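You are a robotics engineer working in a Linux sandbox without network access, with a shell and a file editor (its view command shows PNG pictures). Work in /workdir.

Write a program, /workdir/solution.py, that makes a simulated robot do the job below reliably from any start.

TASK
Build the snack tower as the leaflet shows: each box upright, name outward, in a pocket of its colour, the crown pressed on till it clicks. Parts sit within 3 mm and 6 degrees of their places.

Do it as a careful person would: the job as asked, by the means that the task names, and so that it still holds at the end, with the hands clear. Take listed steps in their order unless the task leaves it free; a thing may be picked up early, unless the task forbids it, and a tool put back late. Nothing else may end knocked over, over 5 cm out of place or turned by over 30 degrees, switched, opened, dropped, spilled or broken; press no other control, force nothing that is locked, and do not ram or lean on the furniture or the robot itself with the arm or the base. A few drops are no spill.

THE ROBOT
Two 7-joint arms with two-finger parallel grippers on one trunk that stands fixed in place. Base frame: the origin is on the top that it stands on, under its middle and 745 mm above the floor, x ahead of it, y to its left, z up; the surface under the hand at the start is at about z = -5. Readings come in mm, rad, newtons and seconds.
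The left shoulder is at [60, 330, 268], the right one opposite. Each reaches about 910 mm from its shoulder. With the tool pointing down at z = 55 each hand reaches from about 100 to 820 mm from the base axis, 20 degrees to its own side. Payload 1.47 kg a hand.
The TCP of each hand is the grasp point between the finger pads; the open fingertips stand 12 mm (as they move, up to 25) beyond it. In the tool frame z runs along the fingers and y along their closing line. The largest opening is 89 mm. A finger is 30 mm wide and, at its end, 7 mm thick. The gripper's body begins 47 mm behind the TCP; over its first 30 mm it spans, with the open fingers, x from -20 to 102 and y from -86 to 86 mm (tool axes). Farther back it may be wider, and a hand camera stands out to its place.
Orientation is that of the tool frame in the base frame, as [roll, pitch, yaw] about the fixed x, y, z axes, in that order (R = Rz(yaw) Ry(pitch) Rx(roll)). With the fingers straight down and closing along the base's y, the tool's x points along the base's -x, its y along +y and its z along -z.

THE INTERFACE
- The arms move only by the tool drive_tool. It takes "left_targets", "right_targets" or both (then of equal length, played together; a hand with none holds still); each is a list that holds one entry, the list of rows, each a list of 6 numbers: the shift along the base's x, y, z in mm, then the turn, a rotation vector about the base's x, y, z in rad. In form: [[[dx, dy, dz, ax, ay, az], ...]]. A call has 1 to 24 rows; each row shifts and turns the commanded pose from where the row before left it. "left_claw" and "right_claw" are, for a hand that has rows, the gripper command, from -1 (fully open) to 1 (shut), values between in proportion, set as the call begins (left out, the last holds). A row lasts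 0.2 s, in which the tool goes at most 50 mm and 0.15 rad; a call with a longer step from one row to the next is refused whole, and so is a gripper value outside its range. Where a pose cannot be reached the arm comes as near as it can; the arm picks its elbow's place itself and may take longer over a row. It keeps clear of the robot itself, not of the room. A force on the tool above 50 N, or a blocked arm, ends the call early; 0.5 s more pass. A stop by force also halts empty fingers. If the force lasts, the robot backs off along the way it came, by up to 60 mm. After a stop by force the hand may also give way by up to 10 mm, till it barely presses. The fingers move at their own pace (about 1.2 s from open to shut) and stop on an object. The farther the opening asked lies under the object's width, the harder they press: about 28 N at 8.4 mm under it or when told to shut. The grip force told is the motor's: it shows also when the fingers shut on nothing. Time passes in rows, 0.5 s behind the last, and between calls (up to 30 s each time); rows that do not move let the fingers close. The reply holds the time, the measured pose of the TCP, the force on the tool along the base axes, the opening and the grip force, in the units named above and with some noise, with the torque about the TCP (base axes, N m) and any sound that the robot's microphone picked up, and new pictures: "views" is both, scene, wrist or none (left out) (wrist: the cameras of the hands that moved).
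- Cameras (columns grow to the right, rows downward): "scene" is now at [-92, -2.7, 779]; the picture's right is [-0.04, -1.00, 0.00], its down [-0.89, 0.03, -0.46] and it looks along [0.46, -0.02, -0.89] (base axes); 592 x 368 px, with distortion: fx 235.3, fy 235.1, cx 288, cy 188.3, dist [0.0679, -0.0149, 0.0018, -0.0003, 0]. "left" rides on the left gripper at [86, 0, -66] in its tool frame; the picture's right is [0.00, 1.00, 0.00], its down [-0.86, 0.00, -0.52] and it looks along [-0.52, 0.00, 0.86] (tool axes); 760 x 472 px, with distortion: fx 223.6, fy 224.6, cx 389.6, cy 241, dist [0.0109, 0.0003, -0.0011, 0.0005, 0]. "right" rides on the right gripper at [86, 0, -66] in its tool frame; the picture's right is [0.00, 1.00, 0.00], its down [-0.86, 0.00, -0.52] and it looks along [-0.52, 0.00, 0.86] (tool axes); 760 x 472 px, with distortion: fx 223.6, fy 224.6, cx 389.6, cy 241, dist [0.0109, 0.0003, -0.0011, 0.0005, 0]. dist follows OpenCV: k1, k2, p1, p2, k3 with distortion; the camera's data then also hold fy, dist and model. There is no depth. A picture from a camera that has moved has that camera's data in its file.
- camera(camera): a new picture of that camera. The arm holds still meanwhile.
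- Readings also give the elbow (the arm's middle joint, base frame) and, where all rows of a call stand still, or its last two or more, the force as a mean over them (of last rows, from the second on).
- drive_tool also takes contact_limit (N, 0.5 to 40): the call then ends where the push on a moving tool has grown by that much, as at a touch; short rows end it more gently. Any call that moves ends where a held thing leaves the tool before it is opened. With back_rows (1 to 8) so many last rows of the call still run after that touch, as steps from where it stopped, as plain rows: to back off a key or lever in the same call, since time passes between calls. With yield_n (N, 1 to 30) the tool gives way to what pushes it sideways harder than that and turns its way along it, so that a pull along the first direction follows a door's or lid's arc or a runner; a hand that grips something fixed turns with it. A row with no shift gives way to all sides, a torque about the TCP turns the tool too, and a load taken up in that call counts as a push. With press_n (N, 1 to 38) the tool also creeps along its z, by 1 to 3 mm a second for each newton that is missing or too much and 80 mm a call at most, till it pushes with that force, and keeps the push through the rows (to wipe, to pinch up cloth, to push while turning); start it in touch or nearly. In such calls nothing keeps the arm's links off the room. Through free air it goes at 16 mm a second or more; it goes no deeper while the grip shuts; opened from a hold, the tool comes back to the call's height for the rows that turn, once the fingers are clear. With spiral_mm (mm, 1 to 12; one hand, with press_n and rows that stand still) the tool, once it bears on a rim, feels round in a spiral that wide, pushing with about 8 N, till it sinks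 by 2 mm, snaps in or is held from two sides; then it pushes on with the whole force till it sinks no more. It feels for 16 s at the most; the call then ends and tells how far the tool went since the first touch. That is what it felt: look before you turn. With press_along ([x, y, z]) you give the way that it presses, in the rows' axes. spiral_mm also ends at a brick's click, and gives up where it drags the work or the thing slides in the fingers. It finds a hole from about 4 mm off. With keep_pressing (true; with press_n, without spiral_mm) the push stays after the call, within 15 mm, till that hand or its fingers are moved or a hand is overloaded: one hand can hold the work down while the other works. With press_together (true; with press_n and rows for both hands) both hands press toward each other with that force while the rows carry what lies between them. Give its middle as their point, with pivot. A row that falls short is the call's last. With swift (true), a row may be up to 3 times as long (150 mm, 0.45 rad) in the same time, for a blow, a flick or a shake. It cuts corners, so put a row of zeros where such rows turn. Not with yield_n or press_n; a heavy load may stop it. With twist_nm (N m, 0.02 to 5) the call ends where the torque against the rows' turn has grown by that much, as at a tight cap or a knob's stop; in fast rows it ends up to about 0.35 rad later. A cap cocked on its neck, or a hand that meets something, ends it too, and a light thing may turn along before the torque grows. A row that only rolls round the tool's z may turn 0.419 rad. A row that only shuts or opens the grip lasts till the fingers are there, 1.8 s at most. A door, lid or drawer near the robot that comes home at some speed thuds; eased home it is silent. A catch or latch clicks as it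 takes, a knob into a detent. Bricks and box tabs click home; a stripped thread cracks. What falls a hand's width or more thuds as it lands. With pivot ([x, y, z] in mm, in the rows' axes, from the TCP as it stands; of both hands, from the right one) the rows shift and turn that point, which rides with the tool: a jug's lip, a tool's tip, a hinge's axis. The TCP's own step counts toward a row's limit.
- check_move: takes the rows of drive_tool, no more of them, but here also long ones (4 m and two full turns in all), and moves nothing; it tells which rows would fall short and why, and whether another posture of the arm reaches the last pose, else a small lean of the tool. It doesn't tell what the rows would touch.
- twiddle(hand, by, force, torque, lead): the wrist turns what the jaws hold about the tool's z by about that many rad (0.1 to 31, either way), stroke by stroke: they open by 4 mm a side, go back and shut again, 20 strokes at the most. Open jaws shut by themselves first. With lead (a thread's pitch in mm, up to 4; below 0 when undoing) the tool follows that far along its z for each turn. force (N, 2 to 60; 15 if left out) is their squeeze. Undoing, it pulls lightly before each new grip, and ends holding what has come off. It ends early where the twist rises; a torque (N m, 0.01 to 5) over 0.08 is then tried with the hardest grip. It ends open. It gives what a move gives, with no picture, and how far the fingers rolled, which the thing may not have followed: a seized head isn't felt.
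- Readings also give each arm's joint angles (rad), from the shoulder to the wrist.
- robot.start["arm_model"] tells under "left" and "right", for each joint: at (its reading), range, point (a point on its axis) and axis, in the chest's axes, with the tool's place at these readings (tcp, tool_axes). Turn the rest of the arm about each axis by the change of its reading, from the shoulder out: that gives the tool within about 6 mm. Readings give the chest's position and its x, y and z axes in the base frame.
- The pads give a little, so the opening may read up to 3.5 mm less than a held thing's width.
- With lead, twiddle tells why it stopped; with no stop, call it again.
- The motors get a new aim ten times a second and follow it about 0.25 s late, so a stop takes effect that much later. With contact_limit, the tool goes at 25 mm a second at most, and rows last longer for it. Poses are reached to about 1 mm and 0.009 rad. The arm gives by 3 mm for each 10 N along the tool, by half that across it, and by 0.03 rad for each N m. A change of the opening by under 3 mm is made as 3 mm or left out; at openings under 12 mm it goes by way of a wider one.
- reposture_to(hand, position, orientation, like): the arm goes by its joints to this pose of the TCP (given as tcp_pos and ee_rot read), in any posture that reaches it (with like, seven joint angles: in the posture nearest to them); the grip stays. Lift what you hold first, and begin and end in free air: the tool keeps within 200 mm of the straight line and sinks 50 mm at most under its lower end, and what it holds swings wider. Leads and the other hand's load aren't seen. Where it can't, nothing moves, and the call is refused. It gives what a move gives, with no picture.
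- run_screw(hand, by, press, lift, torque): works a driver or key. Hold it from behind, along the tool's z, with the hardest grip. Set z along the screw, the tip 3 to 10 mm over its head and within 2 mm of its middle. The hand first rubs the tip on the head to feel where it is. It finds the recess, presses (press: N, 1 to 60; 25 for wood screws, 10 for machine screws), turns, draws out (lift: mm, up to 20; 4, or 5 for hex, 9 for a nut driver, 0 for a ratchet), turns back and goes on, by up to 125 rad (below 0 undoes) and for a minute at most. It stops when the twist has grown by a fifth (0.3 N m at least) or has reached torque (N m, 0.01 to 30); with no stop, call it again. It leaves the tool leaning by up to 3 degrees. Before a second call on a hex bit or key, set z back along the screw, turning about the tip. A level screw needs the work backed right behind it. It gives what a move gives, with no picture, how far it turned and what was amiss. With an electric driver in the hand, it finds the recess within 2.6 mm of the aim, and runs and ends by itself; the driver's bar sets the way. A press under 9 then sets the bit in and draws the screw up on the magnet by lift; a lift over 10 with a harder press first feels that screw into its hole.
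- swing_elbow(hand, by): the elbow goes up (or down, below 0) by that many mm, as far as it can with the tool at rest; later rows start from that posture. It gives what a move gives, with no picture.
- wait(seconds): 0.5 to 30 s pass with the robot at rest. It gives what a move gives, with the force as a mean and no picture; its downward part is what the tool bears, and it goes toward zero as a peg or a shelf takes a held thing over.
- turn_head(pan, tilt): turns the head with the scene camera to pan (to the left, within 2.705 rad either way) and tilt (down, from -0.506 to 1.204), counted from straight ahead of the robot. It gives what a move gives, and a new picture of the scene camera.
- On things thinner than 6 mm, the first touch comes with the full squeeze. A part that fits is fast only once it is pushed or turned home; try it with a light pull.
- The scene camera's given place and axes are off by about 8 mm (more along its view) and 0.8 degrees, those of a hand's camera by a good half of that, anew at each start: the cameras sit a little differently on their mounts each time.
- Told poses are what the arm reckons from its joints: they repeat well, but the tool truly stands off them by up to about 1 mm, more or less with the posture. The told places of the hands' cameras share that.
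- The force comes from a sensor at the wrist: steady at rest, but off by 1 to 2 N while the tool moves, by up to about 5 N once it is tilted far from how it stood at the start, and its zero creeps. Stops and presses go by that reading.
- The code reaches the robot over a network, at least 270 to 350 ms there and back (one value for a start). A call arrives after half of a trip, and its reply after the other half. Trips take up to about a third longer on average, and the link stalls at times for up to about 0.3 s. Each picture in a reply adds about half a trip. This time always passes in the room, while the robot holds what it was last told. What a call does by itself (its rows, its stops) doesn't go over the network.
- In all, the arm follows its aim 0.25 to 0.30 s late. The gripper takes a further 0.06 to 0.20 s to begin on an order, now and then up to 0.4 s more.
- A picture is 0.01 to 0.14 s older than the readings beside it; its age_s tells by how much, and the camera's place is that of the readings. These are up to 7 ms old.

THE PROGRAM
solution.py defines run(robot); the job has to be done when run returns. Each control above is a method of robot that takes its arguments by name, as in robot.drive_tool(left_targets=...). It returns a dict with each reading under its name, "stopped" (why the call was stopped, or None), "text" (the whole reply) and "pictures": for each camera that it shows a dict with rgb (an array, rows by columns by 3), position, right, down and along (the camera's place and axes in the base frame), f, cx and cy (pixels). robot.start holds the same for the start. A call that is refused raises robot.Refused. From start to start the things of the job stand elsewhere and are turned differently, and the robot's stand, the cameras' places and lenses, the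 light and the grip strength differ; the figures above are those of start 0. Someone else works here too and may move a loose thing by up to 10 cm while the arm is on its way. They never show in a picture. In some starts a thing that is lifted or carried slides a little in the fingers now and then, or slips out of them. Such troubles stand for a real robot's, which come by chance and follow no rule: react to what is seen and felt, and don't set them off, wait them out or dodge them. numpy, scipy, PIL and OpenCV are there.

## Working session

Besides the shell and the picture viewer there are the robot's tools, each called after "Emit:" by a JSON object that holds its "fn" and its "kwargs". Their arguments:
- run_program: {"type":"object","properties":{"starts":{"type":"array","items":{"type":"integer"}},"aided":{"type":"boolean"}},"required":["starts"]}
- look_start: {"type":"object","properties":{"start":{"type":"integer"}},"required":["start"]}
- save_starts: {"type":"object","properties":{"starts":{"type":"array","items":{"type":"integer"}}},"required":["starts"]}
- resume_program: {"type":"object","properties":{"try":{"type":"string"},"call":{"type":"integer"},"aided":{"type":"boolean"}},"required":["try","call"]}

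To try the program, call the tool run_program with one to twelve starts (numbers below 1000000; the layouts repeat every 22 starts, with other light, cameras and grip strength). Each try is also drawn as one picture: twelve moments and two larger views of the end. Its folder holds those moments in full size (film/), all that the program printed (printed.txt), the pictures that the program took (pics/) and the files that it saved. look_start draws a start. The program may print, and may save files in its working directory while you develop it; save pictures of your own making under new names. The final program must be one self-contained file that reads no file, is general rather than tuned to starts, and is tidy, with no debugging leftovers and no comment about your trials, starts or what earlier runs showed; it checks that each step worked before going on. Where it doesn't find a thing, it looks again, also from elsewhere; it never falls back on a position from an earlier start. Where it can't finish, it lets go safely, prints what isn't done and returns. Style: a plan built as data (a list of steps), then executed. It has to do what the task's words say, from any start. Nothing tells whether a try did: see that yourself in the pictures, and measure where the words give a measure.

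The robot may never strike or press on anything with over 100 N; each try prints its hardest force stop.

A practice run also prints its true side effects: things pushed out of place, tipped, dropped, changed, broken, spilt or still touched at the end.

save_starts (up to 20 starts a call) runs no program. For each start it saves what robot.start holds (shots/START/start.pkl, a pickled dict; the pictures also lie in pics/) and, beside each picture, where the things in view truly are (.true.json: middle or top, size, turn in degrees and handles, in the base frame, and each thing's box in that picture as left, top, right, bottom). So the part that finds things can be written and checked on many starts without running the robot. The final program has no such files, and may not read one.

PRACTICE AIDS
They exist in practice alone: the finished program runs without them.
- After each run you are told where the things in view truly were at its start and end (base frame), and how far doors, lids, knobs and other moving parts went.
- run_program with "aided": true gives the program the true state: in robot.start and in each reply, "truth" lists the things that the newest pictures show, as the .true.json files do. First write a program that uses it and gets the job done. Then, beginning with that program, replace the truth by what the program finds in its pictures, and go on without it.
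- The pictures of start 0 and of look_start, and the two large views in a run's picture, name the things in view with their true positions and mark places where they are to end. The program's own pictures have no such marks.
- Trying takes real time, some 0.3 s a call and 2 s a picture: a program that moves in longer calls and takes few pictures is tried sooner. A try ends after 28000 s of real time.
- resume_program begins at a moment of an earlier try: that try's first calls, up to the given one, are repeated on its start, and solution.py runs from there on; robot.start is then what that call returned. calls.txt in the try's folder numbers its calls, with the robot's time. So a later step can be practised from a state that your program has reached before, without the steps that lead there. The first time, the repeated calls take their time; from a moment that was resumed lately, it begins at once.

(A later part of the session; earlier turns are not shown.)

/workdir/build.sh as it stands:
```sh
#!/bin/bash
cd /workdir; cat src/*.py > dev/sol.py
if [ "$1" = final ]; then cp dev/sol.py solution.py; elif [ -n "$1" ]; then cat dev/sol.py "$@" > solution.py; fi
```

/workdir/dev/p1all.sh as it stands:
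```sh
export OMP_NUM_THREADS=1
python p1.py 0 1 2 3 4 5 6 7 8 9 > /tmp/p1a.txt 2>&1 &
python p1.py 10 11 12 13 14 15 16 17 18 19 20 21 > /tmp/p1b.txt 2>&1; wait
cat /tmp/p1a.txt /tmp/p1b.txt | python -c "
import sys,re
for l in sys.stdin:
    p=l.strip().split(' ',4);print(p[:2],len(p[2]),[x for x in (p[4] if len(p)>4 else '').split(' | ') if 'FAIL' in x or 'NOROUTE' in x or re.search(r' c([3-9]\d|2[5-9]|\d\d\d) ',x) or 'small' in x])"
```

```bash
cd /workdir && cat src/60_planner.py src/70_arms.py
```

```text
# ---------------------------------------------------------------- choosing grips and ways

HOVER = 115
ELBOW_ROOM = 125
PARKED = np.array([-2.4, 0.3, 1.6, 1.1, 0, 2.1, 0])
IDLE_BALLS = {side: robot_balls(other, PARKED) for side, other in zip(SIDES, SIDES[::-1])}
Station = namedtuple("Station", "cost tool way opening joints")
Move = namedtuple("Move", "cost side grip source pick goal place")


class Space:
    """What a hand has to keep off: table, parts, clutter, trunk and what lies beyond the fence."""

    def __init__(self, scene, but=()):
        self.table, self.fence = scene.table, scene.fence
        self.trees = [cKDTree(scene.points(but)), TRUNK, scene.clutter]

    @cached_property
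    def canopy(self):
        """Points high over the clutter, where thin things may stand unseen."""
        return cKDTree(gridded(self.trees[2].data * (1, 1, 0), 20) + 250 * Z)

    def headroom(self, balls):
        balls = balls.reshape(-1, 4)
        return (self.canopy.query(np.maximum(balls[:, :3], (-np.inf, -np.inf, 250)))[0] - balls[:, 3]).min()

    def rooms(self, balls):
        """The least distance of the balls from each of these; the clutter is known only roughly."""
        centres, radii = balls[..., :3].reshape(-1, 3), balls[..., 3].ravel()
        parts, trunk, clutter = ((tree.query(centres, distance_upper_bound=radii.max() + 40)[0]
                                  - radii).min() for tree in self.trees)
        table = (centres[:, 2] - radii - self.table).min()
        fence = (np.interp(centres[:, 1], ACROSS, self.fence) - centres[:, 0] - radii).min()
        return parts, trunk, max(clutter - 8, 0.4 * clutter), 3 * table + 3, fence

    def room(self, balls):
        return min(*self.rooms(balls), 30)


def self_room(side, postures, hand, other_arm):
    """How near an arm, with these balls on its tool, comes to its own shoulder or the other arm."""
    tools, arm = arm_at(side, postures)
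    hand = carried_balls(tools, hand)
    own = min(gap_between(np.r_[tip, links[-2:]], links[:3]) for tip, links in zip(hand, arm))
    return min(own, gap_between(np.concatenate([hand, arm[:, 2:]], 1), other_arm) - 10)


def column_distance(points):
    return np.min([length((points - shoulder)[..., :2]) for shoulder in SHOULDERS.values()], 0)


def swept(balls, way):
    return balls + np.array([0, 7, 15, 25, 40, 60, 85, HOVER])[:, None, None] * np.r_[way, 0]


class Site:
    """A pose of a thing, and the stations from which a hand can take it or leave it there."""

    def __init__(self, planner, space, thing, pose, seat, grips):
        self.planner, self.space, self.thing, self.pose, self.seat = planner, space, thing, pose, seat
        self.grips, self.is_proven = grips, len(grips) == 1
        self.tools = pose @ np.array([grip.tool for grip in self.grips])
        leans = np.arccos(-self.tools[:, 2, 2].clip(-1, 1)) / DEG
        free = np.hypot(column_distance(self.tools[:, :3, 3]), self.tools[:, 2, 3] - 78) - 101
        self.least_costs = np.where((leans < 80) & (free > 0),
                                    (leans / 22) ** 2 + (15 - free).clip(0), np.inf)
        self.entry, self.station = lru_cache(None)(self.entry), lru_cache(None)(self.station)

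    def moved(self, pose, seat=None):
        return Site(self.planner, self.space, self.thing, pose, seat, self.grips)

    def least_opening(self, index):
        return self.grips[index].width + self.grips[index].slack + 6

    def entry(self, index):
        """The room that the hand has in a grip, and the best way out for it."""
        tool, shape = self.tools[index], self.thing.shape
        hand = carried_balls(tool, hand_balls(round(self.least_opening(index))))
        load = carried_balls(self.pose, shape.beads)
        best, most = (0, Z), self.space.room(hand)
        upward_only = self.seat is not None or self.thing.name == "topper" or tool[2, 2] < -0.99
        for way in [Z] if upward_only else [Z, -tool[:3, 2]]:
            if most > best[0] + 1.5:
                path = swept(hand, way)
                room = self.space.room(path)
                if (room > best[0] + 1.5 and (self.is_proven or self.clears_thing(path))
                        and self.space.room(swept(load, way)) > min(self.space.room(load), 4) - 1.5):
                    best = room, way
        return best

    def clears_thing(self, balls):
        own = carried_balls(inverse(self.pose), balls.reshape(-1, 4))
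        return (self.thing.shape.tree.query(own[:, :3])[0] - own[:, 3]).min() > 1

    def station(self, side, index):
        """How the arm of one side comes to a grip, or None."""
        tool = self.tools[index]
        low = None if self.planner.has_failed(side, tool) else joints_for(side, tool)
        if low is None or not self.entry(index)[0]:
            return None
        room, way = self.entry(index)
        high = joints_for(side, frame(HOVER * way) @ tool, low)
        if high is None or abs(high - low).max() > 1.2:
            return None
        postures = np.array([low, high])
        arm_room = min(self.space.room(arm_at(side, postures)[1][:, 3:]),
                       self_room(side, postures, hand_balls(60), IDLE_BALLS[side]))
        if arm_room < 5:
            return None
        cost = (self.least_costs[index] + max(40 / room - 2, 0) + 30 / arm_room - 1
                + 0.7 * strain(postures).max())
        return Station(cost, tool, way, min(self.least_opening(index) + min(room, 16), 88), high)


class Planner:
    """Chooses which arm takes which part in which grip, and where it is set down on the way."""

    def __init__(self, scene):
        self.scene, self.failures = scene, []

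    def has_failed(self, side, tool):
        return any(side == failed and is_near(tool, pose, 8, 8) for failed, pose in self.failures)

    def sites(self, thing, seats=(), grips=None):
        """The site where the thing is, and one for each of the seats."""
        source = Site(self, Space(self.scene, [thing]), thing, thing.pose, None, grips or thing.kind.grips)
        raised = frame(thing.kind.slides * Z)
        goals = [source.moved(raised @ self.scene.seat_pose(seat), seat) for seat in seats]
        for goal in goals:
            goal.least_costs[[grip.is_rough for grip in goal.grips]] = np.inf
        return source, goals

    @staticmethod
    def best_move(pairs, limit=np.inf, sides=SIDES):
        """The cheapest move under a limit between any pair of sites, or None."""
        options = [(bound, n, index) for n, (source, goal) in enumerate(pairs)
                   for index, bound in enumerate(source.least_costs + goal.least_costs
                                                 + [grip.cost for grip in source.grips])]
        best = None
        for bound, n, index in sorted(options):
            if bound >= limit:
                break
            source, goal = pairs[n]
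            for side in sides:
                pick = source.station(side, index)
                place = pick and goal.station(side, index)
                cost = pick.cost + place.cost + source.grips[index].cost if place else np.inf
                if cost < limit:
                    best, limit = Move(cost, side, source.grips[index], source, pick, goal, place), cost - 0.5
        return best

    def free_sites(self, source, sides, near, rests, shunned=()):
        """Sites on free parts of the table that the arms of these sides reach, near a point."""
        scene, thing = self.scene, source.thing
        obstacles = np.r_[scene.points([thing]), scene.clutter.data, TRUNK.data]
        spots = scene.table_spots
        for side in sides:
            spots = spots[abs(length((spots - SHOULDERS[side])[:, :2]) - 420) < 220]
        size = max(length(carried(rest, thing.shape.points)[:, :2]).max() for rest in rests)
        for point in shunned:
            spots = spots[length(spots - point) > ELBOW_ROOM + size + 5]
        rooms = cKDTree(obstacles[:, :2]).query(spots[:, :2])[0] - size
        order = np.argsort(0.06 * length(spots - near) - rooms.clip(max=60))
        spots = spots[order[rooms[order] > 8]]
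        for _ in range(5):
            if len(spots):
                yield [source.moved(frame(spots[0], turn(2, k * np.pi / 4)) @ rest)
                       for rest in rests for k in range(8)]
                spots = spots[length(spots - spots[0]) > 80]

    def sides_for(self, sites):
        return [side for side in SIDES if self.best_move(list(zip(sites, sites)), sides=[side])]

    def relay(self, source, goals, limit):
        """The first of two moves that bring a thing to one of the goals by way of the table."""
        takers, givers = self.sides_for([source]), self.sides_for(goals)
        if not takers or not givers:
            return None
        needed = {sides[0] for sides in (takers, givers) if len(sides) == 1}
        rests = source.thing.kind.rests[:1 if source.pose[2, 2] > 0.7 else 3]
        best = None
        for sites in self.free_sites(source, needed, goals[0].pose[:3, 3], rests):
            for site in sites:
                first = self.best_move([(source, site)], limit)
                second = first and self.best_move([(site, goal) for goal in goals], limit - first.cost)
                if second:
                    best, limit = first, first.cost + second.cost - 1
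        return best

    def next_move(self, things, seats):
        """A move that brings one of the things to one of the seats, or nearer to that."""
        sites = [self.sites(thing, seats) for thing in things]
        move = self.best_move([(source, goal) for source, goals in sites for goal in goals])
        if move and move.cost < 30:
            return move
        for source, goals in sites:
            relay = self.relay(source, goals, move.cost - 8 if move else np.inf)
            if relay:
                return relay
        for source, goals in sites:
            if not move and self.sides_for(goals):
                move = self.removal(source, source.pose[:3, 3])
        return move or self.clearing(things[0].pose[:3, 3], things)

    def base_shift(self):
        """A short move that takes the base away from the arms' columns, or None."""
        base = self.scene.the("base")
        spots = base.pose[:3, 3] + lattice(np.arange(-45, 46, 3), np.arange(-45, 46, 3), [0])
        shifts = length(spots - base.pose[:3, 3])
        others = cKDTree(np.r_[self.scene.points([base]), self.scene.clutter.data, TRUNK.data][:, :2])
        gains = column_distance(spots).clip(max=222) - column_distance(base.pose[:3, 3]) - 0.3 * shifts
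        gains[(shifts > 45) | (others.query(spots[:, :2])[0] < 103)] = 0
        if gains.max() < 6:
            return None
        source, _ = self.sites(base)
        goal = source.moved(frame(spots[gains.argmax()], base.pose[:3, :3]))
        return self.best_move([(source, goal)])

    def base_front(self):
        """The base's pose with that yellow pocket in front which faces the robot and is free."""
        poses = self.scene.the("base").pose @ spin(np.radians(QUARTERS))
        bows = carried(poses, -96 * Y)[:, 0]
        return poses[np.argmax(poses[:, 0, 1] + 0.1 * column_distance(bows).clip(max=195))]

    def lookouts(self, point, heading, sides):
        """Arms and postures from which a camera looks down on a point, from about a heading."""
        space = Space(self.scene)
        sides = sorted(sides, key=lambda side: length(SHOULDERS[side] - point))
        for side, distance, aside in product(sides, (250, 320, 400), (0, 50, -50, 95, -95)):
            eye = point + distance * turn(2, heading) @ turn(1, 32 * DEG) @ Z
            tool = frame(eye, turn(2, heading + np.pi + aside * DEG) @ DOWN) @ frame((-86, 0, 66))
            joints = joints_for(side, tool)
            if (joints is not None and space.room(robot_balls(side, joints)[3:]) > 10
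                    and self_room(side, joints[None], hand_balls(89), IDLE_BALLS[side]) > 25):
                yield side, joints

    def removal(self, source, point):
        """A move that lays a thing down on a free spot away from a point, or None."""
        for side in self.sides_for([source]):
            for sites in self.free_sites(source, [side], point, source.thing.kind.rests, [point]):
                move = self.best_move([(source, site) for site in sites])
                if move:
                    return move
        return None

    def clearing(self, point, spared):
        """A move that takes the nearest loose part away from a point, or None."""
        distances = {thing: length(carried(thing.pose, thing.shape.points) - point).min()
                     for thing in self.scene.known(spared)
                     if thing.parent is None and thing.name not in ("base", "holder", "topper")}
        moves = (self.removal(self.sites(thing)[0], point)
                 for thing in sorted(distances, key=distances.get) if distances[thing] < ELBOW_ROOM)
        return next(filter(None, moves), None)


def find_route(space, side, start, goal, hand, obstacles, margin=20):
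    """Postures that lead from start to goal, by straight joint moves, clear of everything.

    hand: the balls that ride on the tool.  obstacles: the balls of the other arm.
    """
    def rooms(postures):
        tools, arm = arm_at(side, postures)
        tips = carried_balls(tools, hand)
        return np.r_[space.rooms(tips), space.headroom(tips[:, ::3]), space.rooms(arm[:, 3:]),
                     self_room(side, postures, hand, obstacles)]

    def shifted(posture, rise, pull):
        tool = arm_at(side, posture)[0]
        inward = unit((SHOULDERS[side] - tool[:3, 3]) * (1, 1, 0))
        return joints_for(side, frame(rise * Z + pull * inward) @ tool, posture)

    @lru_cache(None)
    def is_clear(first, second):
        ends = np.array([stops[first], stops[second]])
        count = int(abs(ends[1] - ends[0]).max() / 0.05) + 2
        return all(rooms(np.linspace(*ends, count)) >= np.minimum(margin, rooms(ends) - 3))

    stops = [start, goal]
    if is_clear(0, 1):
        return [goal]
    vias = [shifted(*choice) for choice
            in product(np.linspace(start, goal, 5), (50, 120, 210), (-80, 0, 110, 220))]
    vias += list((start + CHANCE.uniform(size=(60, 7)) * (goal - start)
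                  + CHANCE.normal(0, 0.3, (60, 7))).clip(*JOINT_RANGE))
    stops += [via for via in vias if via is not None and rooms(via[None]).min() > margin]
    lengths = length(np.array(stops)[:, None] - stops) + 0.4
    for _ in range(500):
        towards_goal, route = dijkstra(lengths, indices=1, return_predecessors=True)[1], [0]
        while towards_goal[route[-1]] >= 0:
            route.append(towards_goal[route[-1]])
        blocked = next((leg for leg in zip(route, route[1:]) if not is_clear(*leg)), None)
        if len(route) == 1:
            break
        if blocked is None:
            return [stops[index] for index in route[1:]]
        lengths[blocked] = lengths[blocked[::-1]] = np.inf
    return find_route(space, side, start, goal, hand, obstacles, margin / 2) if margin > 5 else None


# ---------------------------------------------------------------- driving the robot

class Setback(Exception):
    """Something went wrong that another attempt may mend."""


class OutOfReach(Setback):
    """The robot cannot make a move that the planner took for possible."""


class Blocked(OutOfReach):
    """An arm has met something that the program did not know of."""


class Rig:
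    """The robot with its latest readings."""

    def __init__(self, robot):
        self.robot, self.reply, self.clicked = robot, robot.start, False
        self.arms = {side: Arm(self, side) for side in SIDES}

    def call(self, control, **arguments):
        try:
            reply = getattr(self.robot, control)(**arguments)
        except self.robot.Refused as refusal:
            raise OutOfReach(f"{control} was refused: {refusal}") from None
        if "left_tcp_pos" in reply:
            self.reply = reply
        self.clicked |= any(word in str(reply.get("heard")) for word in ("snap", "click"))
        return reply


class Arm:
    """One arm.  load: the thing in its hand, at the pose held in the tool's frame.
    way_out: the pose in free air from which the hand has come down.
    aim: the place that the TCP was last told to take."""

    def __init__(self, rig, side):
        self.rig, self.side, self.lens = rig, side, Lens()
        self.load = self.held = self.way_out = None
        self.aim = self.reading("tcp_pos")

    def reading(self, name):
        return np.array(self.rig.reply[f"{self.side}_{name}"], float)

    @property
    def tool(self):
        rotation = Rotation.from_euler("xyz", self.reading("ee_rot"))
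        return frame(self.reading("tcp_pos"), rotation.as_matrix())

    @property
    def joints(self):
        return self.reading("joint angles")

    @property
    def gap(self):
        return float(self.reading("finger_gap").clip(0, 89))

    @property
    def other(self):
        return self.rig.arms[SIDES[self.side == SIDES[0]]]

    def is_gripping(self):
        return self.gap > 1.5 and self.reading("grasp_force") > 3

    def act(self, control, aim, **arguments):
        """Makes a call that moves this arm; tells whether it was stopped on the way."""
        stopped = self.rig.call(control, **arguments)["stopped"]
        way, reached = unit(aim - self.aim), self.reading("tcp_pos")
        self.aim = self.aim + way * (way @ (reached - self.aim)) if stopped else aim
        if stopped and ("is now the measured" in stopped or length(self.aim - reached) > 5):
            self.aim = reached
        if self.load and not self.is_gripping():
            thing, self.load = self.load, None
            thing.pose, thing.last_place = None, (self.tool @ self.held)[:3, 3]
            raise Setback(f"the {thing.name} slipped out of the hand")
        return bool(stopped)

    def drive(self, rows, **options):
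        for first in range(0, len(rows), 24):
            part = np.array(rows[first:first + 24], float)
            options[f"{self.side}_targets"] = [part.tolist()]
            if self.act("drive_tool", self.aim + part[:, :3].sum(0), **options):
                return True
        return False

    def rows_to(self, pose, pace):
        twist = twist_between(frame(self.aim, self.tool[:3, :3]), pose)
        count = int(max(length(twist[:3]) / pace, length(twist[3:]) / 0.1)) + 1
        return [twist / count] * count

    def check_reach(self, pose):
        rows = {f"{self.side}_targets": [np.array(self.rows_to(pose, 30)[:24]).tolist()]}
        verdict = self.rig.call("check_move", **rows)["text"]
        if "would fall short" in verdict:
            raise OutOfReach(verdict)

    def glide(self, pose, pace=30):
        """Moves straight to a pose through free air, so many mm in a row."""
        if self.drive(self.rows_to(pose, pace)) or apart(self.tool, pose)[0] > 6:
            self.aim = self.reading("tcp_pos")
            raise OutOfReach(f"the {self.side} hand did not get where it was sent")

    def feel(self, pose, pace, limit=5):
        """Moves slowly to a pose; tells whether it ended at a touch."""
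        return self.drive(self.rows_to(pose, pace), contact_limit=limit)

    def withdraw(self):
        pose, self.way_out = self.way_out, None
        if pose is not None:
            try:
                self.drive(self.rows_to(pose, 20))
            except Setback:
                self.drive(self.rows_to(pose, 20))
                raise

    def swing(self, joints):
        """Moves straight in its joints; tells whether it was stopped."""
        tool = arm_at(self.side, joints)[0]
        angles = Rotation.from_matrix(tool[:3, :3]).as_euler("xyz")
        return self.act("reposture_to", tool[:3, 3], hand=self.side, like=joints.tolist(),
                        position=tool[:3, 3].tolist(), orientation=angles.tolist())

    def go(self, joints):
        """Takes a posture, in stages if the tool would swing wide; turns back if it meets something."""
        start, change = self.joints, abs(joints - self.joints).max()
        tools = arm_at(self.side, np.linspace(start, joints, 21))[0]
        track = tools[:, :3, 3]
        if change < 0.02:
            return
        if (length(track - np.linspace(track[0], track[-1], 21)).max() < 150
                and track[:, 2].min() > track[[0, -1], 2].min() - 35):
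            try:
                stopped = self.swing(joints)
            except OutOfReach:
                if change < 0.5:
                    self.check_reach(tools[-1])
                    return self.glide(tools[-1])
            else:
                if stopped:
                    self.swing(start)
                    raise Blocked(f"the {self.side} arm was stopped on its way")
                return
        self.go((start + joints) / 2)
        if abs(joints - self.joints).max() > 0.8 * change:
            raise OutOfReach(f"the {self.side} arm does not take the posture asked")
        self.go(joints)

    def set_gap(self, gap):
        claw = float(np.clip(1 - gap / 44.5, -1, 1))
        self.drive([np.zeros(6)], **{f"{self.side}_claw": claw})

    def look(self):
        self.drive([np.zeros(6)], views="wrist")
        balls = np.r_[TRUNK_BALLS, arm_at(self.side, self.joints)[1][:8],
                      robot_balls(self.other.side, self.other.joints)]
        return View(self.rig.reply["pictures"][self.side], self.lens, self.tool, self.gap, balls)
```

```bash
cd /workdir/dev && time bash p1all.sh | cut -c1-300
```

```text
['0', '15/0.8/7'] 18 []
['1', '20/0.5/5'] 18 []
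['2', '13/0.7/8'] 18 []
['3', '64/0.3/10'] 20 []
['4', '49/9.1/12'] 19 []
['5', '17/0.5/5'] 18 []
['6', '38/0.3/5'] 19 []
['7', '38/1.0/8'] 19 ['yellow  r RELAY c32 w42 g5 lean 30/30 room 9/30']
['8', '19/0.8/8'] 19 []
['9', '70/0.6/16'] 20 []
['10', '21/0.7/12'] 18 []
['11', '10/0.7/15'] 18 []
['12', '40/1.3/16'] 19 []
['13', '20/0.8/16'] 19 []
['14', '16/0.7/8'] 18 []
['15', '9/0.5/9'] 18 []
['16', '18/0.7/9'] 19 []
['17', '12/0.4/6'] 18 []
['18', '16/0.4/10'] 19 []
['19', '11/0.4/9'] 18 []
['20', '24/3.0/16'] 19 ['purple  l RELAY c33 w18 g10 lean 45/45 room 2/30']
['21', '11/0.7/11'] 18 []
real	5m50.207s
user	9m22.187s
sys	0m0.714s
```

```bash
cd /workdir && ./build.sh dev/hook.py && cat dev/hook.py && df -h /workdir | tail -1 && du -sh runs
```

```text
# ---- dev hooks
import pickle as _pk, time as _tm, traceback as _tb, sys as _sys
np.set_printoptions(suppress=True, precision=1, linewidth=170)
_LOG=[];_B=[];_F=[]
def _p(*a):
    if not _F:_F.append(open('trace.txt','w'))
    print(*a,file=_F[0],flush=True)
_print=print
_M=[]
def print(*a,**k):
    if 'file' in k:return _print(*a,**k)
    _p('!!',*a);s=' '.join(map(str,a))
    if s.startswith(('Traceback','END','The tower','Not done')):
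        if _M:_print(' | '.join('%s x%d'%(m,_M.count(m)) for m in list(dict.fromkeys(_M))[:8]));_M.clear()
        _print(s[-400:] if s[:5]=='Trace' else s[:60])
    else:_M.append(s[:70])
def _tw(a,b,axes=np.eye(4)):
    t=twist_between(a,b);R=axes[:3,:3];return np.r_[t[:3]@R,t[3:]@R/DEG].round(1)
def _state():
    b=_B[0];sc=b.scene;ix=lambda t:None if t is None else sc.things.index(t)
    return dict(table=sc.table,things=[dict(vars(t),kind=None,shape=None,parent=ix(t.parent),seat=t.seat and (PLAN.index(t.seat.step),t.seat.turned)) for t in sc.things],
      arms={s:dict(error=a.lens.error,white=a.lens.white,load=ix(a.load),held=a.held,way_out=a.way_out) for s,a in b.rig.arms.items()},call=_N[0],done=len(b.done))
_N=[0]
def _wrap(cls,name,after=None,before=None):
    f=getattr(cls,name)
    def g(*a,**k):
        c=before(*a,**k) if before else None
        try:r=f(*a,**k)
        except OutOfReach as e:
            if name=='call':_N[0]-=1;_p('   REFUSED',_N[0],str(e)[-50:],k.get('hand'),np.round(k.get('position',0)),np.round(k.get('like',0),2).tolist(),'from',a[0].arms[k.get('hand','left')].joints.round(2).tolist())
            raise
        if after:after(r,c,*a,**k)
        return r
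    setattr(cls,name,g)
def _call(r,c,s,control,**k):
    if r.get('stopped') and 'changed by as much' not in r['stopped'] or r.get('heard'):_p('   call',_N[0],control,r.get('stopped'),r.get('heard'))
    if 'spiral_mm' in k:_p('   SPIRAL',_N[0],[l for l in r['text'].split('\n') if not l.startswith(('left_','right_','chest','head','time','left j','right j'))][:3])
    if control=='reposture_to' and abs(s.arms[k['hand']].joints-k['like']).max()>.25:_p('   POSTURE',_N[0],np.round(k['like'],2).tolist(),s.arms[k['hand']].joints.round(2).tolist())
def _count(*a,**k):_N[0]+=1
_wrap(Rig,'call',_call,_count)
def _look(v,c,a):
    pic=a.rig.reply['pictures'][a.side]
    _LOG.append(dict(side=a.side,pic={k:x for k,x in pic.items() if k!='rgb'},tool=v.tool,gap=a.gap,balls=v.balls,state=_state(),truth=a.rig.reply.get('truth'),by=_sys._getframe(2).f_code.co_name));v.n=len(_LOG)-1
_wrap(Arm,'look',_look)
def _track(r,c,s,t,views,*a,**k):
    f=max(_J,key=lambda f:f.merit) if r and np.allclose(_J[-1].pose,t.pose) else _J[0];_LOG[views[-1].n].setdefault('tracked',[]).append((s.things.index(t),c,f.pose))
    if len(views)<8 or not r:_p('   track',t.name,[v.n for v in views],'OK' if r else 'LOST','m%.2f q%.2f s%.2f w%d n%d'%(f.merit,f.quality,f.support,f.weight,f.count),_tw(c,t.pose if r else f.pose,views[-1].tool),*(['off',_tw(s.seat_pose(t.seat),t.pose,s.seat_pose(t.seat))] if t.seat else []))
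_wrap(Scene,'track',_track,lambda s,t,*a,**k:(_J.clear(),t.pose)[1])
_J=[]
_wrap(Scene,'judge',lambda r,*a,**k:_J.append(r))
def _carry(s,m,*a):
    if m:
        ln=lambda s:round(np.degrees(np.arccos(-s.tool[2,2].clip(-1,1))))
        _p('MOVE call %d t%d %s %s %s c%.0f w%d g%d lean %d/%d'%(_N[0],s.rig.reply['time'],m.source.thing.name,m.side,m.goal.seat.turned if m.goal.seat else 'RELAY',m.cost,m.grip.width,m.grip.cost,ln(m.pick),ln(m.place)),m.source.pose[:3,3],m.goal.pose[:3,3]);_ST[_N[0]]=_state()
_ST={}
_wrap(Builder,'carry',None,_carry);_wrap(Builder,'slide',None,_carry)
_wrap(Builder,'take',lambda r,c,s,a,m:_p('   held gap %.1f F %.1f'%(a.gap,a.reading('grasp_force')),_tw(inverse(m.grip.tool),a.held)))
_wrap(Arm,'feel',lambda r,c,a,p,*x,**k:_p('   feel',x,r,_tw(p,a.tool),a.reading('ft_force')))
_wrap(Builder,'__init__',lambda r,c,s,*a:_B.insert(0,s))
_do=Builder.do
def _do2(b,step):
    R=globals().get('RESUME')
    if R:
        L=_pk.loads(R[0]);st=L['states'][R[1]]
        if not b.done:
            sc=b.scene;sc.table=st['table'];sc.clutter=cKDTree(L['clutter']);sc.table_spots=np.c_[L['spots'][:,:2].astype(float),np.full(len(L['spots']),sc.table)];_N[0]=R[1]
            for t,d in zip(sc.things,st['things']):
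                for k,x in d.items():
                    if k=='parent':t.parent=None if x is None else sc.things[x]
                    elif k=='seat':t.seat=x and Seat(PLAN[x[0]],x[1])
                    elif k not in('kind','shape'):setattr(t,k,x)
            [sc.fence_in(t) for t in sc.known()]
            for s,a in b.rig.arms.items():a.lens.shift(st['arms'][s]['error']);a.lens.white=st['arms'][s]['white']
        if len(b.done)<st['done']:b.done.append(step);return True
    _p('STEP call %d t%d'%(_N[0],b.rig.reply['time']),step.action,step.part);_ST[_N[0]]=_state()
    return _do(b,step)
Builder.do=_do2
_run=run
def run(robot):
    t0=_tm.time()
    try:_run(robot)
    except Exception:print(_tb.format_exc())
    finally:
        sc=_B[0].scene
        _pk.dump(dict(views=_LOG,states=_ST,end=_state(),clutter=sc.clutter.data,spots=sc.table_spots),open('log.pkl','wb'))
        print('END real %d cpu %d sim %d calls %d pics %d'%(_tm.time()-t0,_tm.process_time(),_B[0].rig.reply['time'],_N[0],len(_LOG)))
/dev/vda        252G  6.3G   75G   8% /
4.8G	runs
```

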